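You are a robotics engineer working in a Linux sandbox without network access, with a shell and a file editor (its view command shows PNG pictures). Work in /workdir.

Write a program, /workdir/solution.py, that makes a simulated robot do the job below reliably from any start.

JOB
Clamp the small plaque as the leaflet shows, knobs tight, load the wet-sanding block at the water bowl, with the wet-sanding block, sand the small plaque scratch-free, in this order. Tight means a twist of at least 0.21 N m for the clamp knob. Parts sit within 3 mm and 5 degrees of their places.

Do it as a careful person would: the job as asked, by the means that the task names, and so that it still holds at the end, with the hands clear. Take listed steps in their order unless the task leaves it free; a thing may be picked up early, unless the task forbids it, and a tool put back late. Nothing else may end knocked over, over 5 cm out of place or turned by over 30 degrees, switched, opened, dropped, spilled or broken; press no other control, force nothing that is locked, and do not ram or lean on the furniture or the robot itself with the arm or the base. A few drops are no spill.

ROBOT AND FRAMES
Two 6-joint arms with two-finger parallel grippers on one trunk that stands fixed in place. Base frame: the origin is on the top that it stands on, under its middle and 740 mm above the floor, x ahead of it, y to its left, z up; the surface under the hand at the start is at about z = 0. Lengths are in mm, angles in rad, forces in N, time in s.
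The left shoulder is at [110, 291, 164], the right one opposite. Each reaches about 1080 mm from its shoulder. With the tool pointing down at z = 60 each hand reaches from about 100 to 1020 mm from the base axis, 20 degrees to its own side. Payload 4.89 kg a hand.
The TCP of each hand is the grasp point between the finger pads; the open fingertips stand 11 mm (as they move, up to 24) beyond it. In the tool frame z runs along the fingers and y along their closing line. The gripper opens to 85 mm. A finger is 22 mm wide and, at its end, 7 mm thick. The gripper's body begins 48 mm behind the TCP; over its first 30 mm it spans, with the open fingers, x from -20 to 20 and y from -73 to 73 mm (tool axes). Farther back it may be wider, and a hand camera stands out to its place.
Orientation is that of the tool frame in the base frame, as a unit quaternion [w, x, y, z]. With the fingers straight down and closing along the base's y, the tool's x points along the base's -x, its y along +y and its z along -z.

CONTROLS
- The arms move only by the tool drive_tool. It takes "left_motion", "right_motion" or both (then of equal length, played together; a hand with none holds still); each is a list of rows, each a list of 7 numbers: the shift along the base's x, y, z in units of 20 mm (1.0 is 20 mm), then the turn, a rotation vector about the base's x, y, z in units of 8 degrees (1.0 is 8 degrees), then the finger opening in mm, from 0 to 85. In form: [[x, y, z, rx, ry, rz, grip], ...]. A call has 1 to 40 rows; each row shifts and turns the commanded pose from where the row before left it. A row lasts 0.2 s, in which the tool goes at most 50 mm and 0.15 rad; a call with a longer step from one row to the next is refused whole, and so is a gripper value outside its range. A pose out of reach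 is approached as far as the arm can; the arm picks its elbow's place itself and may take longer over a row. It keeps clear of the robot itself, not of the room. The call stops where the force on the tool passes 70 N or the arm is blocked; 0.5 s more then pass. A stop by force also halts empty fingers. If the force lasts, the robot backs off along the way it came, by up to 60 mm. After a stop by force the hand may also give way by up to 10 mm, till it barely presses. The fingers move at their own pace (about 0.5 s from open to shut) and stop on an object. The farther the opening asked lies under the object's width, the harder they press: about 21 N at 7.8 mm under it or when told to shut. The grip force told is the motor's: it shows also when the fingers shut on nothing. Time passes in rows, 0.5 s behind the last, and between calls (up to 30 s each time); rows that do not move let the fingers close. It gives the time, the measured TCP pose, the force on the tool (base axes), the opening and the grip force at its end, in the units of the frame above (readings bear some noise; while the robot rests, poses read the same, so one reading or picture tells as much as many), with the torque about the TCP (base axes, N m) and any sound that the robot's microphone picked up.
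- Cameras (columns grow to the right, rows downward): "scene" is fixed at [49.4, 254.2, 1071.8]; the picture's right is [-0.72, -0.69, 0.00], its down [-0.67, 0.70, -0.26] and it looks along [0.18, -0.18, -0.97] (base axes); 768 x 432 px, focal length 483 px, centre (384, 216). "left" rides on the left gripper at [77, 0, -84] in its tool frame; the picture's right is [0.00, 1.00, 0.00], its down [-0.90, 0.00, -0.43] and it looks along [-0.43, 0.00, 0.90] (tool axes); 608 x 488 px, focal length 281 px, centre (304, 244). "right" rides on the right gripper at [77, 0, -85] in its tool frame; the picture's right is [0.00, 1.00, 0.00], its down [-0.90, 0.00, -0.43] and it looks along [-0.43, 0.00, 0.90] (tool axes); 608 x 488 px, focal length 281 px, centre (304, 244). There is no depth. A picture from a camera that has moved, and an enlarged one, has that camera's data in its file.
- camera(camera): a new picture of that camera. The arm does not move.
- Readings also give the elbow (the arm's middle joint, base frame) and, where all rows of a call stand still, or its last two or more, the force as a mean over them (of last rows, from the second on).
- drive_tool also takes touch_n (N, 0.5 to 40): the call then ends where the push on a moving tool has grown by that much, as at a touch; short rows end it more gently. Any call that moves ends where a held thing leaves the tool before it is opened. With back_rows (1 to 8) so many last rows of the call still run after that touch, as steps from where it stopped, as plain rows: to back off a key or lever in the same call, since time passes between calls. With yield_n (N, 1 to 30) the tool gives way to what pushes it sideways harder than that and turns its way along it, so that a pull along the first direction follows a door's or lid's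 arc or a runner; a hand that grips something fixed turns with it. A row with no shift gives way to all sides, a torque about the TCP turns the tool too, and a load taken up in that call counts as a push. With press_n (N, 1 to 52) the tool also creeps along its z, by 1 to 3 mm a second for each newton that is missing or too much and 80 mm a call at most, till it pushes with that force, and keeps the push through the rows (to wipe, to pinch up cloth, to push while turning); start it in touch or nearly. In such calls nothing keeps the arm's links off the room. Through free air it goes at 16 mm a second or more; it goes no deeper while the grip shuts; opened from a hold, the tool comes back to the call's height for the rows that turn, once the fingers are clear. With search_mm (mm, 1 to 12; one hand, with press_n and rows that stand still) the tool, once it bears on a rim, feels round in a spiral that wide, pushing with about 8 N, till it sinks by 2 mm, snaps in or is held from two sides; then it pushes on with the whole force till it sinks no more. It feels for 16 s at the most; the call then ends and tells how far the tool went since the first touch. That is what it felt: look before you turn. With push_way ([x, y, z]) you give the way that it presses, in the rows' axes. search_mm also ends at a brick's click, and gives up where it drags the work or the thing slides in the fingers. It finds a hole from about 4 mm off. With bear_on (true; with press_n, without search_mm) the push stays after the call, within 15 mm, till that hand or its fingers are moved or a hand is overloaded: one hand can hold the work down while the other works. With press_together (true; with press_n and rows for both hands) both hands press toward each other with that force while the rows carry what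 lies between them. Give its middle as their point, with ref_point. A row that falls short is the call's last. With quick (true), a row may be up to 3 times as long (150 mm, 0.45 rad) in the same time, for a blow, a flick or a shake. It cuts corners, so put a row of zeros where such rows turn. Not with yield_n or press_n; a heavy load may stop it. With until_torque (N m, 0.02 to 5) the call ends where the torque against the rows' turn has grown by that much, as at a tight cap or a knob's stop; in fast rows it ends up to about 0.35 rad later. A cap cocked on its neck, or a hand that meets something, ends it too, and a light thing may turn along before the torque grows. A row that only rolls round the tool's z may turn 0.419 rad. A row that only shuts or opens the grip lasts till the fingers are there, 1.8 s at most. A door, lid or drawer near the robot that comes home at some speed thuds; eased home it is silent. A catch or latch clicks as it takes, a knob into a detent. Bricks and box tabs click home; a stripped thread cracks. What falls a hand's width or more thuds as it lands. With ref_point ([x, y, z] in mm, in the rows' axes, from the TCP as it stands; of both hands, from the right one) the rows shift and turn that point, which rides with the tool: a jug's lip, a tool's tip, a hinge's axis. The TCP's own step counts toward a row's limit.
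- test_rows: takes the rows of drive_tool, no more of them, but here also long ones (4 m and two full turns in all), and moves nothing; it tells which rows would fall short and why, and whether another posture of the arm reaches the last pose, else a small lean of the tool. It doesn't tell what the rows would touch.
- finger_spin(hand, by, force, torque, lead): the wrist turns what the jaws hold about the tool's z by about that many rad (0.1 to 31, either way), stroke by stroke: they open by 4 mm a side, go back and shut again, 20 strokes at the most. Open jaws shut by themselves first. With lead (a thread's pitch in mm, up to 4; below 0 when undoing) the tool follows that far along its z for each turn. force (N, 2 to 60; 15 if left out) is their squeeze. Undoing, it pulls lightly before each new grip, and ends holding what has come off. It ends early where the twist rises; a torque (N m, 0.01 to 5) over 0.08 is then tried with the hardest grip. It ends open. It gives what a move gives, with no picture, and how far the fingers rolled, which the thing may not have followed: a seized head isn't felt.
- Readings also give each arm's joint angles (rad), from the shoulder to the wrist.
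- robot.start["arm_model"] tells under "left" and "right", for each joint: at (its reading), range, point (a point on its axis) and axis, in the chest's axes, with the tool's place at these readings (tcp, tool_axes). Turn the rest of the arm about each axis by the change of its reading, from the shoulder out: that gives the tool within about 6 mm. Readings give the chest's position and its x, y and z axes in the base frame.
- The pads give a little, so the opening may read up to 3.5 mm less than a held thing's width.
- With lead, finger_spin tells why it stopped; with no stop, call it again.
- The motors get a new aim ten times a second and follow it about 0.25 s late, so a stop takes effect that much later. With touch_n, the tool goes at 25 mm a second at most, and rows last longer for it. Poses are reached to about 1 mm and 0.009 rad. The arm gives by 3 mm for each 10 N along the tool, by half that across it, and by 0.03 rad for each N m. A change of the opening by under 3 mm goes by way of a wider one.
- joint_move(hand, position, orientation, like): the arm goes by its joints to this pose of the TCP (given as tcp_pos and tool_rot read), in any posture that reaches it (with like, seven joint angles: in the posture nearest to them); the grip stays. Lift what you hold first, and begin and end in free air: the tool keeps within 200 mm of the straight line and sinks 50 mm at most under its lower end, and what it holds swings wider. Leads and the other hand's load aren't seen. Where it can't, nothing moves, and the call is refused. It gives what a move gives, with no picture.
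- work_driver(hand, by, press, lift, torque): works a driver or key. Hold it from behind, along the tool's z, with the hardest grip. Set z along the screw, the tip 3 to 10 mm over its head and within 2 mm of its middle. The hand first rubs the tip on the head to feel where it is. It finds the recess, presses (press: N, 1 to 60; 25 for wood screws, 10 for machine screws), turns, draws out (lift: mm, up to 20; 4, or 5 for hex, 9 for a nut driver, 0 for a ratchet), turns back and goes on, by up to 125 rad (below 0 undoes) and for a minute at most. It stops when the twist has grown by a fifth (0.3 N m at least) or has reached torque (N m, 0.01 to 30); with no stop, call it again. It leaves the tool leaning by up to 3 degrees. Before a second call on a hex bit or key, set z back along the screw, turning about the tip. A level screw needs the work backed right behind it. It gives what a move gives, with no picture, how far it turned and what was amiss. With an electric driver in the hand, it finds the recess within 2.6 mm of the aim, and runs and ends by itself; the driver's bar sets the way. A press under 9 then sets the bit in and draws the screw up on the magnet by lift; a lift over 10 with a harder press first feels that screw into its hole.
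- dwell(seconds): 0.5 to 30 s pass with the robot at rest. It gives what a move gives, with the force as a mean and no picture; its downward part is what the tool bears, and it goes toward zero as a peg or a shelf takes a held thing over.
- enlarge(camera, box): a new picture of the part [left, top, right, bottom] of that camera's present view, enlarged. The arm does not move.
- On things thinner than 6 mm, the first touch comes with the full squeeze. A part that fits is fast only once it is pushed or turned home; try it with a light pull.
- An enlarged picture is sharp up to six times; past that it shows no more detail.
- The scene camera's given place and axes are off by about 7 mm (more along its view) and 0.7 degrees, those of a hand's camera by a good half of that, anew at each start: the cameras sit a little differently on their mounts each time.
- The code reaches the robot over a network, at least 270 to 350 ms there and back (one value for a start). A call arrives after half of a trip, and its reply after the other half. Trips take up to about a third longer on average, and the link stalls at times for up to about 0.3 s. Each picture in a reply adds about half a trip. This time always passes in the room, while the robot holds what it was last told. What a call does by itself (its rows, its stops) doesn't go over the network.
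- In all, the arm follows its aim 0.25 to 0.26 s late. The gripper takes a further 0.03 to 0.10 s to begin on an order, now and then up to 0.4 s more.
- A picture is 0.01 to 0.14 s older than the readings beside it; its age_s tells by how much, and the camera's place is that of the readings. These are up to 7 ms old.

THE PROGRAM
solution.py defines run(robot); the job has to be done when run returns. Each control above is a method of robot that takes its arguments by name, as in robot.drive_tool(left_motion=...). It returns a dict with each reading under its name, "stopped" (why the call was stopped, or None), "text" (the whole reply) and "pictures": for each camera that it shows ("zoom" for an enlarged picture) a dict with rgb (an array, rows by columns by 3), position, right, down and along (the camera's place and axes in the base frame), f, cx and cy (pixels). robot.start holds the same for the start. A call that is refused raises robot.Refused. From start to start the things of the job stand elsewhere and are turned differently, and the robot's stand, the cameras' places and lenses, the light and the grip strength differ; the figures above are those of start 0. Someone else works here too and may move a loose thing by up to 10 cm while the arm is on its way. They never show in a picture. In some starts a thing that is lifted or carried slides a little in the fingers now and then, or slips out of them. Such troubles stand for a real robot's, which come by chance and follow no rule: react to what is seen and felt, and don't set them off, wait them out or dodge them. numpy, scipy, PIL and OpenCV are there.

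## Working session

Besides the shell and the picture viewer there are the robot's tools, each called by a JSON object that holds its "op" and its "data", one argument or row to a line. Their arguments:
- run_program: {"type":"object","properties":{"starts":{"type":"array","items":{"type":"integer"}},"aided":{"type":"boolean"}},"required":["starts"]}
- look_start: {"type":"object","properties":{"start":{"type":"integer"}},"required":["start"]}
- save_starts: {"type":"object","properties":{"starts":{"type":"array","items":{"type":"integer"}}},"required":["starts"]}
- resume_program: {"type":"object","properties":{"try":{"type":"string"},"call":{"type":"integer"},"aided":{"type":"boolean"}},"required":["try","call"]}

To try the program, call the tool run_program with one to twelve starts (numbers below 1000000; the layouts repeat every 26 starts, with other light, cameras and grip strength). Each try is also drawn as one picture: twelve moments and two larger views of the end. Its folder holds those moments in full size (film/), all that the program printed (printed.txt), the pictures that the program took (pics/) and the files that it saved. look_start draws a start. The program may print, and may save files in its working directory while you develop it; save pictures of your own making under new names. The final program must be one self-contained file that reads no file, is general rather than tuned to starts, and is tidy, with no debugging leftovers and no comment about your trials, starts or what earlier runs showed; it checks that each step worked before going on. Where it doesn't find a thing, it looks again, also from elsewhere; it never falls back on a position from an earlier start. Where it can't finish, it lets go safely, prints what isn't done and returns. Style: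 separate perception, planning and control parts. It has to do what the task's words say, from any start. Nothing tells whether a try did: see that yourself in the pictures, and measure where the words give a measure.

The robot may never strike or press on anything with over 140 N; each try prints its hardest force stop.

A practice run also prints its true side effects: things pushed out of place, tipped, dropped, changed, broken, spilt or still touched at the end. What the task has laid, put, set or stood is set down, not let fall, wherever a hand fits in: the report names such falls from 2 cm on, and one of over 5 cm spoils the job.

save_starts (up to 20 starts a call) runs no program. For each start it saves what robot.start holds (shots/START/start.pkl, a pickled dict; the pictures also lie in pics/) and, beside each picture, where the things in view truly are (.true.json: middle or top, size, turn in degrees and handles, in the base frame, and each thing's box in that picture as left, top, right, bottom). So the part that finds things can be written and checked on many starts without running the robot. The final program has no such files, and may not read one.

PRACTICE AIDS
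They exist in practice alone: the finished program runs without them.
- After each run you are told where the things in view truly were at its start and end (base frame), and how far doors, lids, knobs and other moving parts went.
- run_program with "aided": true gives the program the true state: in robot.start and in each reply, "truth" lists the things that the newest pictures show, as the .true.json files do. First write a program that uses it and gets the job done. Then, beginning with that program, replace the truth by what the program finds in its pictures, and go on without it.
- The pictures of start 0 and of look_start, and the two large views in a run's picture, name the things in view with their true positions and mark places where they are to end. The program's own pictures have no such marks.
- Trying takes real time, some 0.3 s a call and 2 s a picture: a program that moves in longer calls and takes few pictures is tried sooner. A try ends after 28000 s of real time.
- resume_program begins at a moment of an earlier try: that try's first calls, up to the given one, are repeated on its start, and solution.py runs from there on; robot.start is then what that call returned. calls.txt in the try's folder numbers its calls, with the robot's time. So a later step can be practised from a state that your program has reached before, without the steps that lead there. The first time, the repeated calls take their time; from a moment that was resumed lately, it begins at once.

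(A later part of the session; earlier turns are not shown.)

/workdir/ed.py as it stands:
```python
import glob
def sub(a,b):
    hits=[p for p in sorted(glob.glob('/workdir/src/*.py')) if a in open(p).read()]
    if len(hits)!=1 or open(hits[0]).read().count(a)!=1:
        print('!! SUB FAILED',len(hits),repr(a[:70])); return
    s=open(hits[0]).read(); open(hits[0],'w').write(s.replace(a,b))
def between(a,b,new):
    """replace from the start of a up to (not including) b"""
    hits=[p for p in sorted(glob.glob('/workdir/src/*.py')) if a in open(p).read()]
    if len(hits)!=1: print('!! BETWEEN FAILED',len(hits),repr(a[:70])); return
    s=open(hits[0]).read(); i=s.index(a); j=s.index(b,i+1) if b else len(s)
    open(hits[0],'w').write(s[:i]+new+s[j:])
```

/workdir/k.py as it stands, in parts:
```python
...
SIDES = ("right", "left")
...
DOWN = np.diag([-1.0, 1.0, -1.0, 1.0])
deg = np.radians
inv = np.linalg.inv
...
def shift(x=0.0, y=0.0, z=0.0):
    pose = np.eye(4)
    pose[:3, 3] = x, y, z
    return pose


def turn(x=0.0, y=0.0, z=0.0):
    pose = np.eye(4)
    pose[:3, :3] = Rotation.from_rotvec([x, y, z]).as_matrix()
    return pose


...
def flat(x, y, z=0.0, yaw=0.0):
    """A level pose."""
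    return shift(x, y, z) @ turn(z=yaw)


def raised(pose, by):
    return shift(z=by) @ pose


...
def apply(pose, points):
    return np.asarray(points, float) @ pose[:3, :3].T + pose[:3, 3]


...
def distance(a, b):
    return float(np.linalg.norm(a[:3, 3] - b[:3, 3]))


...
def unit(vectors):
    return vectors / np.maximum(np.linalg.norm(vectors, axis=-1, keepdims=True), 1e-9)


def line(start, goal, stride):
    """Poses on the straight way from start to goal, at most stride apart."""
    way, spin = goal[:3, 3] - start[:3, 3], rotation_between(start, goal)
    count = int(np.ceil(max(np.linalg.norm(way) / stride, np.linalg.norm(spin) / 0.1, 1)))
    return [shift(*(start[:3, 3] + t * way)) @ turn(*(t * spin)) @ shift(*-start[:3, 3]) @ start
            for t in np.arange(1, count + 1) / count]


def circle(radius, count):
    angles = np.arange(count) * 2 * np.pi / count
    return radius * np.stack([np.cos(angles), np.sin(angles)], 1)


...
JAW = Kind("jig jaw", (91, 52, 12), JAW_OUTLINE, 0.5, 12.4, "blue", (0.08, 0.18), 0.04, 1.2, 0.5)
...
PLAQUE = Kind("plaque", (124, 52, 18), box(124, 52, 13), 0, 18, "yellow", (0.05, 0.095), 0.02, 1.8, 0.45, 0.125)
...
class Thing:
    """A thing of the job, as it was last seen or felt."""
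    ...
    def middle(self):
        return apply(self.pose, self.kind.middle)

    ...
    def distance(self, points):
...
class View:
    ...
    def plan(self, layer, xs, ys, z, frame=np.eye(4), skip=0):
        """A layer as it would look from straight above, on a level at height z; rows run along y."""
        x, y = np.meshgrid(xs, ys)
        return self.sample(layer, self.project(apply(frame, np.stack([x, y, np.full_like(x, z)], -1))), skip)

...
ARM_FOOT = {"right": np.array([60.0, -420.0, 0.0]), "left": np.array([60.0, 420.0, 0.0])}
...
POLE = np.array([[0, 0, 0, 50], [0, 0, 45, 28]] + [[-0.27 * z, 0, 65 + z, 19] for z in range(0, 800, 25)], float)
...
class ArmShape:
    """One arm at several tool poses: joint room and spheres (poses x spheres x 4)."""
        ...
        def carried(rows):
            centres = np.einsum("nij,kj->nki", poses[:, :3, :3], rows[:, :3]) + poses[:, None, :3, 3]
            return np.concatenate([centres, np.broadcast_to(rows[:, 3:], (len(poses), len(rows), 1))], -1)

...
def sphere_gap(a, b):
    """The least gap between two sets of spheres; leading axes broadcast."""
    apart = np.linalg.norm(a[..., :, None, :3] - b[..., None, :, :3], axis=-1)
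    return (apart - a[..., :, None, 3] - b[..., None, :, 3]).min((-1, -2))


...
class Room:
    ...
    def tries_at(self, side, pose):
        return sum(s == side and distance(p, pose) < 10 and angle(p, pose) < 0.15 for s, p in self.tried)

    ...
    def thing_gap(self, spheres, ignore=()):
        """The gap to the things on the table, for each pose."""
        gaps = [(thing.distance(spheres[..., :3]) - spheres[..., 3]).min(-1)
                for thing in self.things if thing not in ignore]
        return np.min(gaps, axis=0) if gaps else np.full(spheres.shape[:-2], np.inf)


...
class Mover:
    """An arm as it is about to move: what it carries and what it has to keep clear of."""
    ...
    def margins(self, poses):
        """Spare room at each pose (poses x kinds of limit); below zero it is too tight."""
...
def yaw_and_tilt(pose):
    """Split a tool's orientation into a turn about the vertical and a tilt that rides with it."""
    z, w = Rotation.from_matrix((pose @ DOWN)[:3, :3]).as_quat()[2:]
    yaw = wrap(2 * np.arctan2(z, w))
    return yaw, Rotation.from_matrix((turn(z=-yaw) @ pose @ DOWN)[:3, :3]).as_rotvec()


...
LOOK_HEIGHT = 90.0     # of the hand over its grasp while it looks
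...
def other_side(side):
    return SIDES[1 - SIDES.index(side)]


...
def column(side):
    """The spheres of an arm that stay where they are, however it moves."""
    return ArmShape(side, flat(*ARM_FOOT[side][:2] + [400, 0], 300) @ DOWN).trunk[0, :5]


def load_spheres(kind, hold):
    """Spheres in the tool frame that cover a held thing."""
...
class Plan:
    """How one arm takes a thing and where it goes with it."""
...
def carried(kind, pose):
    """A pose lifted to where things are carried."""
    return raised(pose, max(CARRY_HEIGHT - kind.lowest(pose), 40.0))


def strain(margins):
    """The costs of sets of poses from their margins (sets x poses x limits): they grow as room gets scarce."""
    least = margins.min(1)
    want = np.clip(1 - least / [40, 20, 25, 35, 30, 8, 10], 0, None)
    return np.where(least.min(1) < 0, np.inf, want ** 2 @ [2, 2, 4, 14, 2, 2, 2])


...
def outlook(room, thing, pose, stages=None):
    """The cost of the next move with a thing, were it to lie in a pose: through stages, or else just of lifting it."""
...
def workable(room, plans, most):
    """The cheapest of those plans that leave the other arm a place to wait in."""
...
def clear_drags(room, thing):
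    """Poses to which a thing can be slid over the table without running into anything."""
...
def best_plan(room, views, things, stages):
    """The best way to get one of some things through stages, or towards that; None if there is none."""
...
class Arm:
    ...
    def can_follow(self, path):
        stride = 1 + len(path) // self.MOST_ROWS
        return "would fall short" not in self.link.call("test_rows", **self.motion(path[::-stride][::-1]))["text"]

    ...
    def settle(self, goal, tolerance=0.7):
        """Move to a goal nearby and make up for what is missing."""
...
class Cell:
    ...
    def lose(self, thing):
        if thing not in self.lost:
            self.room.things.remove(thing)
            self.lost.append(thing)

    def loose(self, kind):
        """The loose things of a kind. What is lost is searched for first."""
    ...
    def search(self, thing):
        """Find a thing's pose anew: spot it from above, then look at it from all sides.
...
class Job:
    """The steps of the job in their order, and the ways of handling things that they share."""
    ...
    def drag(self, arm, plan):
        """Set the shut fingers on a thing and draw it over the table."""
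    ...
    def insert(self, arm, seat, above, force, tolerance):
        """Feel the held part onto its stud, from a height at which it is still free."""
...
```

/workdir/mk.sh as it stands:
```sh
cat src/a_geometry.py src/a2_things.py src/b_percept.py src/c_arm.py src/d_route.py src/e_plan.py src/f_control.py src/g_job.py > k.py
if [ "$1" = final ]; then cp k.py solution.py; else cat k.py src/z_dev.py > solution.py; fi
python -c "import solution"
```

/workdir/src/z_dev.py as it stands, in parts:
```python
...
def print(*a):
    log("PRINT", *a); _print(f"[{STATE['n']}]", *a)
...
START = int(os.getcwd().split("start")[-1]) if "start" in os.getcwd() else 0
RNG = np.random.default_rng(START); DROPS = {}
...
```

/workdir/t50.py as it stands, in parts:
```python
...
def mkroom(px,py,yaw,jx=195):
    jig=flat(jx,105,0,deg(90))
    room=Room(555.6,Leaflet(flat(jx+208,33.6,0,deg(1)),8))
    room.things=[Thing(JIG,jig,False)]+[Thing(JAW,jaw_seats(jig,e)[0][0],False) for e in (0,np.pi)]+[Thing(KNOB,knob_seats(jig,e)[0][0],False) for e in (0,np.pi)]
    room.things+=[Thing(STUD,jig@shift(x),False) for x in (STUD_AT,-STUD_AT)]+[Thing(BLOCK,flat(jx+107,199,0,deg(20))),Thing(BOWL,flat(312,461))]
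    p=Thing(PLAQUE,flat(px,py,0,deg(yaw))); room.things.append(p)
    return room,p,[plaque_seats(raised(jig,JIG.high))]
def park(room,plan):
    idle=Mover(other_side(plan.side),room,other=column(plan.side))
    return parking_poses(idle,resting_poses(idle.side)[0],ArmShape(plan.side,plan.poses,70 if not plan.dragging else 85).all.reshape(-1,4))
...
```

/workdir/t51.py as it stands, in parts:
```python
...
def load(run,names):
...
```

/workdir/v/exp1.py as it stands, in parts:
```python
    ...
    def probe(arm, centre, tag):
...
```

{"op": "run_program", "data": {
  "starts": [15],
  "aided": true
}}

```text
start 15: the program ran to its end; ended at 333 s after 825 calls; force stops 0; side effects: none; picture: runs/043_start15/film.png
truly, at the start (base frame, mm): small plaque middle [36.0, 285.0, 9.0], turned -178.0 degrees; jig jaw middle [71.0, -121.0, 6.0], turned -152.0 degrees; jig jaw middle [60.0, 116.0, 6.0], turned -150.0 degrees; clamp knob middle [340.0, -111.0, 10.0], turned 65.0 degrees; clamp knob middle [289.0, -173.0, 10.0], turned -41.0 degrees; wet-sanding block middle [302.0, 199.0, 21.0], turned 20.0 degrees; water bowl middle [312.0, 461.0, 22.0], turned 54.0 degrees; sanding leaflet middle [507.0, 33.0, 133.0], turned -89.0 degrees
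truly, at the end (base frame, mm): small plaque middle [36.0, 285.0, 9.0], turned -178.0 degrees; jig jaw middle [71.0, -121.0, 6.0], turned -152.0 degrees; jig jaw middle [60.0, 116.0, 6.0], turned -150.0 degrees; clamp knob middle [340.0, -111.0, 10.0], turned 65.0 degrees; clamp knob middle [289.0, -173.0, 10.0], turned -41.0 degrees; wet-sanding block middle [302.0, 199.0, 21.0], turned 20.0 degrees; water bowl middle [312.0, 461.0, 22.0], turned 54.0 degrees; orange t-shirt middle [253.0, -317.0, 31.0]; sanding leaflet middle [507.0, 33.0, 133.0], turned -89.0 degrees
True True False
right hand would fall short: row 22, 23, 24, 25, 26, 27, 28, 29, 30, 31, 32, 33, 34, 35, 36, 37, 38 (row 22: the arm would meet the other arm; short by 6.0 mm and 0.0 rad; no clear posture reaches the
```

```bash
cd /workdir && sh mk.sh && cat > t55.py <<'EOF'
from k import *
import pickle,collections
np.set_printoptions(precision=0,suppress=True,linewidth=200)
P=pickle.load(open('runs/043_start15/probe.pkl','rb'))
print(collections.Counter((p['tag'],p['why'],p['k'] is not None and p['k']<=0) for p in P))
left=ArmShape('left',flat(194,490,680,deg(90))@DOWN).all[0]
for tag,fix in (('foot',column('left')),('pole',POLE)):
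  print(tag)
  for opening in (0,70):
   for lean in (0,12,24,45):
    for roll in (0,90,180,270):
      row=[p for p in P if p['tag']==tag and p['opening']==opening and p['lean']==lean and p['roll']==roll and p['z']==(18 if opening==0 else 4)]
      if not row: continue
      s=[]
      for p in row:
        if p['pose'] is None or p['k']==0: s.append('    --     '); continue
        a=ArmShape('right',p['pose'],opening); mv=np.concatenate([a.trunk[:,5:],a.forearm,a.hand],1)
        g=sphere_gap(mv,fix)[0]; g2=sphere_gap(mv,left)[0]
        s.append(f"{p['r']:3d}{'B' if 'body' in p['why'] else 'A' if 'other' in p['why'] else '?'}{g:3.0f}/{min(g2,99):3.0f}")
      print(opening,lean,f'{roll:3d}',' | '.join(s))
EOF
python t55.py
```

```text
Counter({('foot', 'the arm would meet the other arm', True): 243, ('foot', "the arm would meet the robot's body", True): 163, ('pole', "the arm would meet the robot's body", False): 133, ('foot', 'the arm would meet the other arm', False): 85, ('foot', "the arm would meet the robot's body", False): 85, ('pole', "the arm would meet the robot's body", True): 54, ('pole', None, False): 31, ('pole', 'the arm would meet the other arm', True): 18, ('pole', 'joint 6 at its end (1 is at the shoulder)', False): 4})
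foot
0 12   0 138A  7/  7 | 138A  7/  7 | 146A 15/ 15 |     --      |     --      |     --     
0 12  90 142B 44/ 44 |     --      | 146B 48/ 48 |     --      |     --      |     --     
0 12 180  98A 15/ 15 |     --      | 102A 19/ 19 |     --      |     --      |     --     
0 12 270 142B 44/ 44 |     --      | 146B 48/ 48 |     --      |     --      |     --     
0 24   0     --      |     --      |     --      | 126A 25/ -5 |     --      |     --     
0 24  90     --      |     --      |     --      | 142B 62/ 26 |     --      |     --     
0 24 180     --      |     --      |     --      |  90A  9/  9 |     --      |     --     
0 24 270     --      |     --      |     --      | 142B 62/ 55 |     --      |     --     
0 45   0     --      |     --      |     --      |  82B  4/  2 |     --      |     --     
0 45  90     --      |     --      |     --      | 126B 49/ 49 |     --      |     --     
0 45 180     --      |     --      |     --      |  82B  4/  4 |     --      |     --     
0 45 270     --      |     --      |     --      | 126B 49/ 49 |     --      |     --     
70 12   0 142A  9/  9 | 142A  9/  9 | 146A 13/ 13 | 154A 21/ -0 |     --      |     --     
70 12  90 154B 38/ 38 |     --      | 154B 38/ 38 | 162B 45/ 26 |     --      |     --     
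70 12 180  98A 19/ 19 |     --      | 102A 23/ 23 | 110A 31/ 16 |     --      |     --     
70 12 270 154B 38/ 38 |     --      | 158B 42/ 42 | 162B 45/ 44 |     --      |     --     
70 24   0     --      |     --      |     --      | 126A 20/ -4 |     --      |     --     
70 24  90     --      |     --      |     --      | 146B 35/ 33 |     --      |     --     
70 24 180     --      |     --      |     --      |  86B 10/ 10 |     --      |     --     
70 24 270     --      |     --      |     --      | 146B 35/ 35 |     --      |     --     
70 45   0     --      |     --      |     --      |  74A  2/ -5 |     --      |     --     
70 45  90     --      |     --      |     --      | 130B 31/ 31 |     --      |     --     
70 45 180     --      |     --      |     --      |  74B  2/  2 |     --      |     --     
70 45 270     --      |     --      |     --      | 130B 31/ 31 |     --      |     --     
pole
0 0   0 112B -5/ 99 | 104B  3/ 99 | 100B  2/ 99 | 104B  3/ 99 |     --     
0 0  90 104B 30/ 99 | 108B 38/ 99 | 108B 40/ 99 | 108B 38/ 99 |     --     
0 0 180  68B 11/ 99 |  64B  7/ 99 |  64B  7/ 99 |  64B  7/ 99 |     --     
0 0 270 104B 30/ 99 | 108B 38/ 99 | 108B 40/ 99 | 108B 38/ 99 |     --     
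0 24   0     --      |     --      |     --      |     --      |     --     
0 24  90     --      | 108? 55/ 99 |  72B 20/ 99 |  72B 20/ 99 |     --     
0 24 180     --      |     --      |     --      |     --      |  52B -1/ 99
0 24 270     --      |  72B 20/ 99 |  72B 20/ 99 |  72B 20/ 99 |  72B 20/ 99
0 45   0     --      | 124B 71/ 99 |     --      |     --      |     --     
0 45  90     --      | 124B 73/ 99 |  56B  7/ 99 |  56B  7/ 99 |     --     
0 45 180     --      | 124B 71/ 99 |     --      |     --      |     --     
0 45 270     --      |     --      |  56B  7/ 99 |  52B  4/ 99 |     --     
70 0   0 112B -3/ 99 | 108B  1/ 99 | 108B  4/ 99 | 108B  1/ 99 |     --     
70 0  90 108B 13/ 99 | 108B 13/ 99 | 108B 13/ 99 | 108B 13/ 99 |     --     
70 0 180  68B 12/ 99 |  68B 17/ 99 |  68B 17/ 99 |  68B 17/ 99 |     --     
70 0 270 104B  9/ 99 | 108B 13/ 99 | 108B 13/ 99 | 108B 13/ 99 |     --     
70 24   0     --      |  48B  0/ 99 |  48B  3/ 99 |  48B  0/ 99 |  56B -7/ 99
70 24  90     --      | 112? 28/ 99 |  96B 13/ 99 |  96B 13/ 99 |  92B  9/ 99
70 24 180     --      |     --      |     --      |     --      |  56B 10/ 99
70 24 270     --      |  96B 13/ 99 |  96B 13/ 99 |  96B 13/ 99 |  96B 13/ 99
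70 45   0     --      |     --      |     --      |     --      |     --     
70 45  90     --      |     --      |  80B 12/ 99 |  80B 12/ 99 |     --     
70 45 180     --      |     --      |     --      |     --      |     --     
70 45 270     --      |     --      |  80B 12/ 99 |  80B 12/ 99 |     --     
```

```bash
cd /workdir && cat > t56.py <<'EOF'
from k import *
import pickle,collections
P=pickle.load(open('runs/043_start15/probe.pkl','rb'))
for roll in (180,90,0):
  for opening in (0,70):
    for lean in (12,24,45):
      s=[]
      for z in (4,18,40,70):
        row=[p for p in P if p['tag']=='foot' and p['opening']==opening and p['lean']==lean and p['roll']==roll and p['z']==z and p['k'] is not None and p['k']>0]
        s.append(f"z{z}: "+' '.join(f"{p['bearing']}:{p['r']}{'B' if 'body' in p['why'] else 'A'}" for p in row))
      print(roll,opening,lean,' | '.join(s))
print(collections.Counter((p['k'],p['why']) for p in P if p['tag']=='foot' and p['k'] is not None and p['k']<=0))
print([p['text'] for p in P if p['tag']=='foot' and p['bearing']==-90 and p['lean']==24 and p['roll']==180][:1])
import pickle
s=pickle.load(open('shots/15/start.pkl','rb')) if __import__('os').path.exists('shots/15/start.pkl') else None
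print(s.keys()); print(s['arm_model']['left'])
EOF
python t56.py
```

```text
180 0 12 z4: -150:98A -90:102A -60:110A | z18: -150:98A -90:102A | z40: -150:102A -120:102A -90:106A | z70: -150:90A -120:98A
180 0 24 z4: -60:86A | z18: -60:90A | z40: -90:94B -60:94A | z70: -90:82A -60:114A
180 0 45 z4: -60:74B | z18: -60:82B | z40: -60:82B | z70: -90:166B -60:82A
180 70 12 z4: -150:98A -90:102A -60:110A | z18: -150:102A -90:106A | z40: -150:102A -120:106A -90:106A | z70: -150:98A -120:102A
180 70 24 z4: -60:86B | z18: -60:94B | z40: -90:94B -60:94A | z70: -90:86A -60:114A
180 70 45 z4: -60:74B | z18: -60:86B | z40: -60:90B | z70: -90:178B -60:82B
90 0 12 z4: -150:150B -90:150B -60:154B | z18: -150:142B -90:146B | z40: -150:142B -120:146B -90:146B | z70: -120:134A
90 0 24 z4: -60:142B | z18: -60:142B | z40: -90:134B -60:138B | z70: -90:118A -60:130A
90 0 45 z4: -60:126B | z18: -60:126B | z40: -90:186B -60:90A | z70: -90:166B -60:102A
90 70 12 z4: -150:154B -90:154B -60:162B | z18: -150:142B -90:146B -60:154B | z40: -150:142B -120:150B -90:146B | z70: -120:134A -90:138A
90 70 24 z4: -60:146B | z18: -60:146B | z40: -90:138B -60:146B | z70: -90:122A -60:130A
90 70 45 z4: -60:130B | z18: -60:130B | z40: -60:98B | z70: -90:178B -60:106A
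0 0 12 z4: -150:138A -120:142A -90:146A -60:154A | z18: -150:138A -120:138A -90:146A | z40: -120:134A -90:146A | z70: -120:130A
0 0 24 z4: -60:126A | z18: -60:126A | z40: -90:114A -60:126A | z70: -90:110A -60:122A
0 0 45 z4: -60:74B | z18: -60:82B | z40: -60:82B | z70: -90:166B -60:82A
0 70 12 z4: -150:142A -120:142A -90:146A -60:154A | z18: -120:142A -90:146A | z40: -120:138A -90:146A | z70: -120:134A
0 70 24 z4: -60:126A | z18: -60:130A | z40: -90:114A -60:130A | z70: -90:114A -60:126A
0 70 45 z4: -60:74A | z18: -60:90B | z40: -60:90B | z70: -90:178B -60:82A
Counter({(-1, 'the arm would meet the other arm'): 90, (-2, 'the arm would meet the other arm'): 70, (-3, "the arm would meet the robot's body"): 64, (0, "the arm would meet the robot's body"): 44, (-3, 'the arm would meet the other arm'): 38, (-4, 'the arm would meet the other arm'): 37, (-2, "the arm would meet the robot's body"): 34, (-1, "the arm would meet the robot's body"): 11, (-4, "the arm would meet the robot's body"): 10, (-5, 'the arm would meet the other arm'): 8})
["right hand would fall short: row 9, 10, 11, 12, 13, 14, 15, 35, 36, 37, 38 (row 9: the arm would meet the robot's body; short by 30.0 mm and 0.0 rad; no clear posture reaches the last pose from here)"]
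dict_keys(['stopped', 'text', 't', 'left_tcp_pos', 'left_tool_rot', 'left_wrist_force', 'left_moment', 'left_width', 'left_finger_force', 'left_joint angles', 'left_elbow', 'right_tcp_pos', 'right_tool_rot', 'right_wrist_force', 'right_moment', 'right_width', 'right_finger_force', 'right_joint angles', 'right_elbow', 'chest position', 'chest axes', 'pictures', 'arm_model'])
{'at': [-0.403, -0.72606, 0.0, 2.0279, 1.30341, 1.57132, -0.40317], 'range': [[-2.96706, 2.96706], [-1.65806, 1.95477], [0.0, 0.0], [0.03491, 2.86234], [-1.15192, 4.76475], [-2.96706, 2.96706], [-3.05433, 3.05433]], 'point': [[60.0, 420.0, 0.0], [114.1, 293.1, 0.0], [114.1, 293.1, 0.0], [-196.8, 302.9, 317.9], [150.8, 451.1, 422.0], [200.6, 334.3, 422.0], [292.8, 373.6, 322.1]], 'axis': [[0.0, 0.0, -1.0], [-0.3921, 0.9199, 0.0], [0.0, 0.0, 0.0], [-0.3921, 0.9199, 0.0], [0.3921, -0.9199, 0.0], [0.9199, 0.3921, 0.0015], [-0.0012, -0.001, 1.0]], 'slides': [False, False, False, False, False, False, False], 'tcp': [292.9, 373.7, 180.1], 'tool_axes': [[-1.0, 0.0002, -0.0012], [0.0002, 1.0, 0.001], [0.0012, 0.001, -1.0]]}
```

```bash
cd /workdir && cat > t57.py <<'EOF'
from k import *
import pickle,re
from scipy.optimize import least_squares
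np.set_printoptions(precision=1,suppress=True,linewidth=200)
P=pickle.load(open('runs/043_start15/probe.pkl','rb'))
for tag,c,x0 in (('foot',(60,420),[70,113,45,0]),('pole',(0,0),[45,73,45,0])):
    Q=[]
    for p in P:
        if p['tag']==tag and p['k'] is not None and p['k']>0 and 'body' in p['why']:
            m=re.search(r'short by ([\d.]+) mm',p['text'])
            if not m: continue
            if tag=='foot' and p['r']>160 or tag=='pole' and (p['roll']==0 or p['r']>118): continue
            b=deg(p['bearing']); Q.append((shift(*(float(m.group(1))*np.array([np.cos(b),np.sin(b),0])))@p['pose'],p))
    def res(x): return np.array([np.linalg.norm(apply(T,[[0,y,x[3]] for y in np.linspace(-x[2],x[2],3)])-[*c,x[0]],axis=1).min()-x[1] for T,_ in Q])
    r=least_squares(res,x0,loss='soft_l1'); print(tag,len(Q),r.x,np.percentile(res(r.x),[0,5,25,50,75,95,100]),'| guess',np.percentile(res(x0),[0,5,25,50,75,95,100]))
EOF
python t57.py
```

```text
foot 74 [34.4 97.7 60.4 12.6] [-18.3  -7.5  -2.2  -0.2   1.8   4.9   6.9] | guess [-31.2  -6.   -3.4   0.    4.9  10.5  15. ]
pole 95 [ 8.8 73.2 41.8  2.3] [-7.9 -7.2 -2.   0.3  1.5  3.3  6. ] | guess [-26.5 -25.5  -8.7  -6.1  -3.2   1.3   4.1]
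```

```bash
cd /workdir && cat > e14.py <<'EOF'
import sys; sys.path.insert(0,'/workdir')
from ed import sub,between
sub('''

def fingertip_reach(opening):''','''# The robot itself keeps the line between its fingers, as if they were wide open, out of spheres round these feet.
FINGER_LINE = np.array([[0, y, 0, 0] for y in (-45, 0, 45)], float)
FEET = np.array([[0, 0, 20, 73]] + [[x, y, 70, 113] for x, y, _ in ARM_FOOT.values()])


def fingertip_reach(opening):''')
sub('''        self.load = carried(np''','''        self.finger_line = carried(FINGER_LINE)
        self.load = carried(np''')
sub('''np.inf).min(-1) - 4], -1)''','''np.inf).min(-1) - 4,
            sphere_gap(arm.finger_line, FEET)], -1)''')
sub('''[40, 20, 25, 35, 30, 8, 10], 0, None)''','''[40, 20, 25, 35, 30, 8, 10, 12], 0, None)''')
sub('''[2, 2, 4, 14, 2, 2, 2])''','''[2, 2, 4, 14, 2, 2, 2, 6])''')
between('def drag_plans(', 'def best_plan(', '''def touches(room, thing, side):
    """The best tool poses, with their costs, in which the shut fingers of a hand rest on a thing's top."""
    corners = thing.corners() - thing.middle
    spots = [np.zeros(2)] + [0.6 * corners[(corners[:, :2] @ way).argmax(), :2] for way in circle(1, 8)]
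    tools, costs = [], []
    for spot, yaw, lean in itertools.product(np.unique(spots, axis=0), range(0, 360, 30), DRAGGING_LEANS):
        tips = flat(*(thing.middle + [*spot, corners[:, 2].max()]), deg(yaw)) @ turn(y=deg(lean)) @ DOWN
        tools.append(tips @ shift(z=-fingertip_reach(0)))
        costs.append((lean / 30) ** 2 + np.linalg.norm(spot) / 20 + 4 * room.tries_at(side, tools[-1]))
    ways = [[raised(tool, by) for by in (0, LOOK_HEIGHT / 2, LOOK_HEIGHT)] for tool in tools]
    costs += strain(dragger(side, room, thing).margins(ways).reshape(len(ways), 3, -1))
    return [(ways[k], costs[k]) for k in costs.argsort()[:30]]


def dragger(side, room, thing):
    return Mover(side, room, 0.0, None, column(other_side(side)), (thing,))


def drag_plans(room, thing):
    """The best way, if there is any, to draw a thing that cannot be gripped where it lies to where it can."""
    places = [(place, min(outlook(room, thing, place), 25) - distance(place, thing.pose) / 80)
              for place in clear_drags(room, thing)]
    plans = []
    for side in SIDES:
        for (way, cost), (place, ahead) in itertools.product(touches(room, thing, side), places):
            grasp = inv(thing.pose) @ way[0]
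            cost += ahead + 2 * room.tries_at(side, place)
            cost += strain(dragger(side, room, thing).margins([place @ grasp])[None])[0]
            plans.append(Plan(thing, grasp, cost, None, side, [*way, place @ grasp], place, True))
    return workable(room, plans, 1)


''')
sub('''LEANS = {JAW: (0, 12''','''DRAGGING_LEANS = (0, 15, -15, 30, -30, 45, -45)
LEANS = {JAW: (0, 12''')
sub('''        start, above, end = plan.poses
''','''        start, _, above, end = plan.poses
''')
sub('''        arm.settle(raised(start, 20), 1.5)
        if arm.feel''','''        if not arm.can_follow(line(above, start, 12) + line(start, end, 12)):
            return
        arm.settle(raised(start, 20), 1.5)
        if arm.feel''')
sub('''"""Set the shut fingers on a thing and draw it over the table."""''','''"""Set the shut fingers on a thing and draw it over the table, if the arm can follow that way."""''')
EOF
python e14.py && sh mk.sh && cat > t54.py <<'EOF'
from t50 import *
for px,py,yaw,f in [(36,285,-178,0),(33,292,-178,0),(79,319,-177,0),(70,285,-177,0),(60,318,0,0),(130,345,45,0),(70,280,90,0),(68,40,90,0)]:
    room,p,st=mkroom(px,py,yaw); p.fumbles=f
    for n in range(2):
        t=time.time(); plan=best_plan(room,[],[p],st)
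        if plan is None: print(px,py,'none'); break
        y,tl=yaw_and_tilt(plan.poses[0])
        print(px,py,plan.side,'drag' if plan.dragging else 'relay' if plan.attitude is not None else 'direct',round(plan.cost,1),plan.place[:2,3],plan.poses[0][:3,3],np.degrees(y).round(),np.degrees(tl),'parks',len(park(room,plan)),round(time.time()-t,1))
        room.tried+=[(plan.side,plan.poses[0]),(plan.side,plan.place)]
EOF
python t54.py
```

```text
36 285 right relay 8.0 [ 160. -140.] [-15.6 283.2  25.4] -178.0 [ 0. 34. -0.] parks 11 11.5
36 285 right relay 8.0 [ 160. -140.] [-15.6 283.2  25.4] 2.0 [  0. -34.   0.] parks 12 13.5
33 292 right relay 11.1 [ 160. -140.] [-18.6 290.2  25.4] -178.0 [ 0. 34. -0.] parks 11 18.9
33 292 right relay 11.1 [ 160. -140.] [-18.6 290.2  25.4] 2.0 [  0. -34.   0.] parks 12 21.1
79 319 right drag 3.2 [159. 319.] [112.3 299.6  41.1] 120.0 [  0. -15.   0.] parks 4 11.1
79 319 left drag 4.8 [159. 319.] [117.6 290.3  34.9] -60.0 [ 0. 45. -0.] parks 208 6.2
70 285 right drag 1.4 [ 52.5 254.7] [ 70.  278.8  41.1] 90.0 [  0. -15.   0.] parks 3 3.5
70 285 right drag 3.4 [ 52.5 254.7] [ 73.1 279.6  41.1] 120.0 [  0. -15.   0.] parks 5 3.4
60 318 right drag 2.8 [ 60. 238.] [ 89.4 296.2  41.1] 90.0 [  0. -15.   0.] parks 2 4.7
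60 318 left drag 4.5 [ 60. 238.] [ 97.8 287.8  34.9] -60.0 [ 0. 45. -0.] parks 208 4.9
130 345 right drag 2.5 [210. 345.] [123.3 307.8  41.1] 120.0 [  0. -15.   0.] parks 12 5.4
130 345 left drag 2.7 [210. 345.] [172.2 359.8  38.7] 150.0 [ -0. -30.  -0.] parks 208 5.8
70 280 right direct 0.2 [195. 105.] [ 70.  275.7  26.7] 90.0 [  0. -12.   0.] parks 3 0.5
70 280 right direct 1.0 [195. 105.] [ 70.  271.5  27.5] 90.0 [  0. -24.   0.] parks 5 0.5
68 40 right relay 3.5 [ 160. -140.] [68.  84.3 24.7] 90.0 [ 0. 12.  0.] parks 87 10.4
68 40 right relay 3.6 [ 160. -140.] [68.  80.  23.8] -90.0 [ 0.  0. -0.] parks 97 10.4
```

```bash
cd /workdir && cat > e15.py <<'EOF'
import sys; sys.path.insert(0,'/workdir')
from ed import sub,between
sub("if START >= 600000:\n","""if START >= 800000:
    # practice: shove things up against the pole or an arm's foot first
    _fetch = Job.fetch; SHOVED = set()
    def shove(self, thing):
        room = self.room
        self.cell.lose(thing); self.cell.loose(thing.kind)
        x, y, r = min([(0, 0, 46), (60, 420, 77), (60, -420, 77)], key=lambda c: np.hypot(*(thing.middle[:2] - c[:2])) - c[2])
        way = apply(turn(z=RNG.uniform(-0.25, 0.25)), unit(np.array([x, y, 0]) - thing.middle * [1, 1, 0]))
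        best = 0
        for length in range(2, 200, 2):
            place = shift(*(length * way)) @ thing.pose
            if Thing(thing.kind, place).distance([x, y, 5]) < r or room.thing_gap(load_spheres(thing.kind, place)[None], (thing,))[0] < 1 or place[0, 3] < 25: break
            best = length
        for length in range(best, 10, -4):
            place = shift(*(length * way)) @ thing.pose; plans = []
            for side in SIDES:
                for w, cost in touches(room, Thing(thing.kind, place), side):
                    grasp = inv(place) @ w[0]; ws = [raised(thing.pose @ grasp, b) for b in (0, 45, 90)]
                    cost += strain(dragger(side, room, thing).margins(ws)[None])[0]
                    plans.append(Plan(thing, grasp, cost, None, side, [*ws, w[0]], place, True))
            for plan in workable(room, plans, 4):
                self.drag(self.cell.arms[plan.side], plan)
                if thing in self.cell.lost:
                    print("SHOVED", thing.kind.name, place[:2, 3], "of", best, length); return
    def fetch(self, kind, stages):
        if kind not in SHOVED and kind in (PLAQUE, JAW):
            SHOVED.add(kind)
            things = self.cell.loose(kind)
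            shove(self, min(things, key=lambda t: np.hypot(*t.middle[:2])))
        return _fetch(self, kind, stages)
    Job.fetch = fetch
elif START >= 600000:
""")
EOF
python e15.py && sh mk.sh; python -c "print([(s,s%26) for s in range(800000,800030)])"
```

```text
[(800000, 6), (800001, 7), (800002, 8), (800003, 9), (800004, 10), (800005, 11), (800006, 12), (800007, 13), (800008, 14), (800009, 15), (800010, 16), (800011, 17), (800012, 18), (800013, 19), (800014, 20), (800015, 21), (800016, 22), (800017, 23), (800018, 24), (800019, 25), (800020, 0), (800021, 1), (800022, 2), (800023, 3), (800024, 4), (800025, 5), (800026, 6), (800027, 7), (800028, 8), (800029, 9)]
```

{"op": "run_program", "data": {
  "starts": [197,275,800009,800000,800016,800002,800006,800022],
  "aided": true
}}

```text
start 197: the program ran to its end; ended at 894 s after 299 calls; force stops 0; side effects: none; picture: runs/044_start197/film.png
truly, at the start (base frame, mm): small plaque middle [36.0, 285.0, 9.0], turned -178.0 degrees; jig jaw middle [71.0, -121.0, 6.0], turned -152.0 degrees; jig jaw middle [60.0, 116.0, 6.0], turned -150.0 degrees; clamp knob middle [340.0, -111.0, 10.0], turned 65.0 degrees; clamp knob middle [289.0, -173.0, 10.0], turned -41.0 degrees; wet-sanding block middle [302.0, 199.0, 21.0], turned 20.0 degrees; water bowl middle [312.0, 461.0, 22.0], turned 54.0 degrees; sanding leaflet middle [507.0, 33.0, 133.0], turned -89.0 degrees
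truly, at the end (base frame, mm): small plaque middle [195.0, 105.0, 25.0], turned 90.0 degrees; jig jaw middle [195.0, 8.0, 22.0], turned -90.0 degrees; jig jaw middle [195.0, 202.0, 22.0], turned 91.0 degrees; clamp knob middle [195.0, 229.0, 38.0], turned 44.0 degrees; clamp knob middle [195.0, -19.0, 38.0], turned -73.0 degrees; wet-sanding block middle [302.0, 199.0, 21.0], turned 20.0 degrees; water bowl middle [312.0, 461.0, 22.0], turned 54.0 degrees; sanding leaflet middle [507.0, 33.0, 133.0], turned -89.0 degrees; orange t-shirt middle [253.0, -317.0, 31.0]

start 275: the program ran to its end; ended at 871 s after 296 calls; force stops 0; side effects: none; picture: runs/044_start275/film.png
truly, at the start (base frame, mm): small plaque middle [36.0, 285.0, 9.0], turned -178.0 degrees; jig jaw middle [71.0, -121.0, 6.0], turned -152.0 degrees; jig jaw middle [60.0, 116.0, 6.0], turned -150.0 degrees; clamp knob middle [340.0, -111.0, 10.0], turned 65.0 degrees; clamp knob middle [289.0, -173.0, 10.0], turned -41.0 degrees; wet-sanding block middle [302.0, 199.0, 21.0], turned 20.0 degrees; water bowl middle [312.0, 461.0, 22.0], turned 54.0 degrees; sanding leaflet middle [507.0, 33.0, 133.0], turned -89.0 degrees
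truly, at the end (base frame, mm): small plaque middle [195.0, 105.0, 25.0], turned 90.0 degrees; jig jaw middle [194.0, 8.0, 22.0], turned -90.0 degrees; jig jaw middle [194.0, 202.0, 22.0], turned 90.0 degrees; clamp knob middle [195.0, 229.0, 38.0], turned 45.0 degrees; clamp knob middle [195.0, -19.0, 38.0], turned -70.0 degrees; wet-sanding block middle [301.0, 199.0, 21.0], turned 20.0 degrees; water bowl middle [312.0, 461.0, 22.0], turned 54.0 degrees; sanding leaflet middle [507.0, 33.0, 133.0], turned -89.0 degrees; orange t-shirt middle [253.0, -317.0, 31.0]

start 800009: the program ran to its end; ended at 1163 s after 487 calls; force stops 0; side effects: none; picture: runs/044_start800009/film.png
truly, at the start (base frame, mm): small plaque middle [36.0, 285.0, 9.0], turned -178.0 degrees; jig jaw middle [71.0, -121.0, 6.0], turned -152.0 degrees; jig jaw middle [60.0, 116.0, 6.0], turned -150.0 degrees; clamp knob middle [340.0, -111.0, 10.0], turned 65.0 degrees; clamp knob middle [289.0, -173.0, 10.0], turned -41.0 degrees; wet-sanding block middle [302.0, 199.0, 21.0], turned 20.0 degrees; water bowl middle [312.0, 461.0, 22.0], turned 54.0 degrees; sanding leaflet middle [507.0, 33.0, 133.0], turned -89.0 degrees
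truly, at the end (base frame, mm): small plaque middle [35.0, 311.0, 9.0], turned -178.0 degrees; jig jaw middle [195.0, 202.0, 22.0], turned 90.0 degrees; jig jaw middle [195.0, 8.0, 22.0], turned -90.0 degrees; clamp knob middle [195.0, 229.0, 38.0], turned 44.0 degrees; clamp knob middle [195.0, -19.0, 38.0], turned -78.0 degrees; wet-sanding block middle [302.0, 199.0, 21.0], turned 20.0 degrees; water bowl middle [312.0, 461.0, 22.0], turned 54.0 degrees; orange t-shirt middle [253.0, -317.0, 31.0]; sanding leaflet middle [507.0, 33.0, 133.0], turned -89.0 degrees
[110] SHOVED jig jaw [47.7 86.5] of 32 32
[388] SHOVED plaque [ 34.4 314.9] of 30 30
[487] Stopped: no plaque was found. Not done: lay the plaque between the jaws; wet the block and sand the plaque; put the block back.

start 800000: the program ran to its end; ended at 1092 s after 398 calls; force stops 0; side effects: none; picture: runs/044_start800000/film.png
truly, at the start (base frame, mm): small plaque middle [102.0, 278.0, 9.0], turned -1.0 degrees; jig jaw middle [121.0, 62.0, 6.0], turned -165.0 degrees; jig jaw middle [278.0, -142.0, 6.0], turned -102.0 degrees; clamp knob middle [453.0, -4.0, 10.0], turned 129.0 degrees; clamp knob middle [444.0, -191.0, 10.0], turned -115.0 degrees; wet-sanding block middle [462.0, 265.0, 21.0], turned -52.0 degrees; water bowl middle [409.0, 433.0, 22.0], turned 61.0 degrees; sanding leaflet middle [609.0, -4.0, 133.0], turned -92.0 degrees; orange t-shirt middle [353.0, -317.0, 31.0]
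truly, at the end (base frame, mm): small plaque middle [295.0, 105.0, 25.0], turned 90.0 degrees; jig jaw middle [295.0, 8.0, 22.0], turned -90.0 degrees; jig jaw middle [295.0, 202.0, 22.0], turned 90.0 degrees; clamp knob middle [295.0, 229.0, 38.0], turned 88.0 degrees; clamp knob middle [295.0, -19.0, 38.0], turned -139.0 degrees; wet-sanding block middle [461.0, 264.0, 21.0], turned -52.0 degrees; water bowl middle [409.0, 433.0, 22.0], turned 61.0 degrees; sanding leaflet middle [609.0, -4.0, 133.0], turned -92.0 degrees; orange t-shirt middle [353.0, -317.0, 31.0]
[98] SHOVED jig jaw [82.5 52.5] of 40 40
[266] SHOVED plaque [ 81.9 316.6] of 44 44

start 800016: the program ran to its end; ended at 1194 s after 484 calls; force stops 0; side effects: none; picture: runs/044_start800016/film.png
truly, at the start (base frame, mm): small plaque middle [150.0, 279.0, 9.0], turned 32.0 degrees; jig jaw middle [167.0, 55.0, 6.0], turned -139.0 degrees; jig jaw middle [323.0, -145.0, 6.0], turned -70.0 degrees; clamp knob middle [493.0, -82.0, 10.0], turned -176.0 degrees; clamp knob middle [448.0, -185.0, 10.0], turned -72.0 degrees; wet-sanding block middle [400.0, 284.0, 21.0], turned -66.0 degrees; water bowl middle [338.0, 419.0, 22.0], turned 79.0 degrees; sanding leaflet middle [595.0, 184.0, 133.0], turned -87.0 degrees; orange t-shirt middle [353.0, -317.0, 31.0]
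truly, at the end (base frame, mm): small plaque middle [294.0, 104.0, 25.0], turned 90.0 degrees; jig jaw middle [296.0, 8.0, 22.0], turned -90.0 degrees; jig jaw middle [294.0, 202.0, 22.0], turned 90.0 degrees; clamp knob middle [295.0, -19.0, 38.0], turned 161.0 degrees; clamp knob middle [295.0, 229.0, 38.0], turned -106.0 degrees; wet-sanding block middle [401.0, 283.0, 21.0], turned -66.0 degrees; water bowl middle [338.0, 419.0, 22.0], turned 79.0 degrees; sanding leaflet middle [595.0, 184.0, 133.0], turned -87.0 degrees; orange t-shirt middle [353.0, -317.0, 31.0]
[95] SHOVED jig jaw [82.8 44.6] of 84 84
[146] Setback (fit the second jaw): the jig jaw is no longer where it was.
[297] SHOVED plaque [105.9 326.2] of 64 64

start 800002: the program ran to its end; ended at 1132 s after 412 calls; force stops 0; side effects: none; picture: runs/044_start800002/film.png
truly, at the start (base frame, mm): small plaque middle [212.0, 335.0, 9.0], turned 33.0 degrees; jig jaw middle [443.0, 191.0, 6.0], turned -166.0 degrees; jig jaw middle [383.0, -49.0, 6.0], turned 0.0 degrees; clamp knob middle [417.0, 23.0, 10.0], turned -124.0 degrees; clamp knob middle [439.0, -143.0, 10.0], turned 150.0 degrees; wet-sanding block middle [446.0, 318.0, 21.0], turned -75.0 degrees; water bowl middle [240.0, 491.0, 22.0], turned -168.0 degrees; sanding leaflet middle [622.0, 144.0, 133.0], turned -88.0 degrees; orange t-shirt middle [353.0, -267.0, 31.0]
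truly, at the end (base frame, mm): small plaque middle [296.0, 155.0, 25.0], turned 90.0 degrees; jig jaw middle [294.0, 251.0, 22.0], turned 90.0 degrees; jig jaw middle [295.0, 58.0, 22.0], turned -90.0 degrees; clamp knob middle [295.0, 279.0, 38.0], turned -133.0 degrees; clamp knob middle [295.0, 31.0, 38.0], turned 121.0 degrees; wet-sanding block middle [446.0, 318.0, 21.0], turned -75.0 degrees; water bowl middle [240.0, 491.0, 22.0], turned -168.0 degrees; sanding leaflet middle [622.0, 144.0, 133.0], turned -88.0 degrees
[97] SHOVED jig jaw [185.8 -33.3] of 198 198
[286] SHOVED plaque [156.3 358.1] of 60 60

start 800006: the program ran to its end; ended at 997 s after 361 calls; force stops 0; side effects: none; picture: runs/044_start800006/film.png
truly, at the start (base frame, mm): small plaque middle [202.0, 337.0, 9.0], turned -179.0 degrees; jig jaw middle [121.0, -146.0, 6.0], turned -57.0 degrees; jig jaw middle [322.0, -160.0, 6.0], turned 60.0 degrees; clamp knob middle [375.0, 126.0, 10.0], turned -76.0 degrees; clamp knob middle [385.0, -1.0, 10.0], turned 37.0 degrees; wet-sanding block middle [327.0, 321.0, 21.0], turned 114.0 degrees; water bowl middle [236.0, 479.0, 22.0], turned -132.0 degrees; sanding leaflet middle [537.0, 67.0, 133.0], turned -90.0 degrees
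truly, at the end (base frame, mm): small plaque middle [245.0, 104.0, 25.0], turned -90.0 degrees; jig jaw middle [245.0, 8.0, 22.0], turned -90.0 degrees; jig jaw middle [245.0, 202.0, 22.0], turned 90.0 degrees; clamp knob middle [245.0, 229.0, 38.0], turned -98.0 degrees; clamp knob middle [245.0, -19.0, 38.0], turned 19.0 degrees; wet-sanding block middle [348.0, 373.0, 21.0], turned 122.0 degrees; water bowl middle [236.0, 479.0, 22.0], turned -132.0 degrees; sanding leaflet middle [537.0, 67.0, 133.0], turned -90.0 degrees; orange t-shirt middle [304.0, -317.0, 31.0]
[98] SHOVED jig jaw [ 62.2 -70.1] of 96 96
[295] Setback (wet the block and sand the plaque): the sanding block is no longer where it was.

start 800022: the program ran to its end; ended at 1122 s after 472 calls; force stops 0; side effects: none; picture: runs/044_start800022/film.png
truly, at the start (base frame, mm): small plaque middle [105.0, 203.0, 9.0], turned 107.0 degrees; jig jaw middle [64.0, -122.0, 6.0], turned -179.0 degrees; jig jaw middle [256.0, -113.0, 6.0], turned -32.0 degrees; clamp knob middle [436.0, -57.0, 10.0], turned -108.0 degrees; clamp knob middle [357.0, -138.0, 10.0], turned -31.0 degrees; wet-sanding block middle [420.0, 205.0, 21.0], turned -175.0 degrees; water bowl middle [361.0, 399.0, 22.0], turned -77.0 degrees; sanding leaflet middle [576.0, 101.0, 133.0], turned -90.0 degrees; orange t-shirt middle [353.0, -317.0, 31.0]
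truly, at the end (base frame, mm): small plaque middle [295.0, 104.0, 25.0], turned 89.0 degrees; jig jaw middle [295.0, 8.0, 22.0], turned -90.0 degrees; jig jaw middle [295.0, 202.0, 22.0], turned 90.0 degrees; clamp knob middle [295.0, 229.0, 38.0], turned -126.0 degrees; clamp knob middle [295.0, -19.0, 38.0], turned -58.0 degrees; wet-sanding block middle [420.0, 204.0, 21.0], turned -176.0 degrees; water bowl middle [361.0, 399.0, 22.0], turned -77.0 degrees; sanding leaflet middle [576.0, 101.0, 133.0], turned -90.0 degrees; orange t-shirt middle [353.0, -317.0, 31.0]
[95] SHOVED jig jaw [ 50.5 -72.6] of 52 52
[296] SHOVED plaque [101.1 286.4] of 84 84
[351] Setback (lay the plaque between the jaws): the plaque's heel does not come down between the jaws.
```

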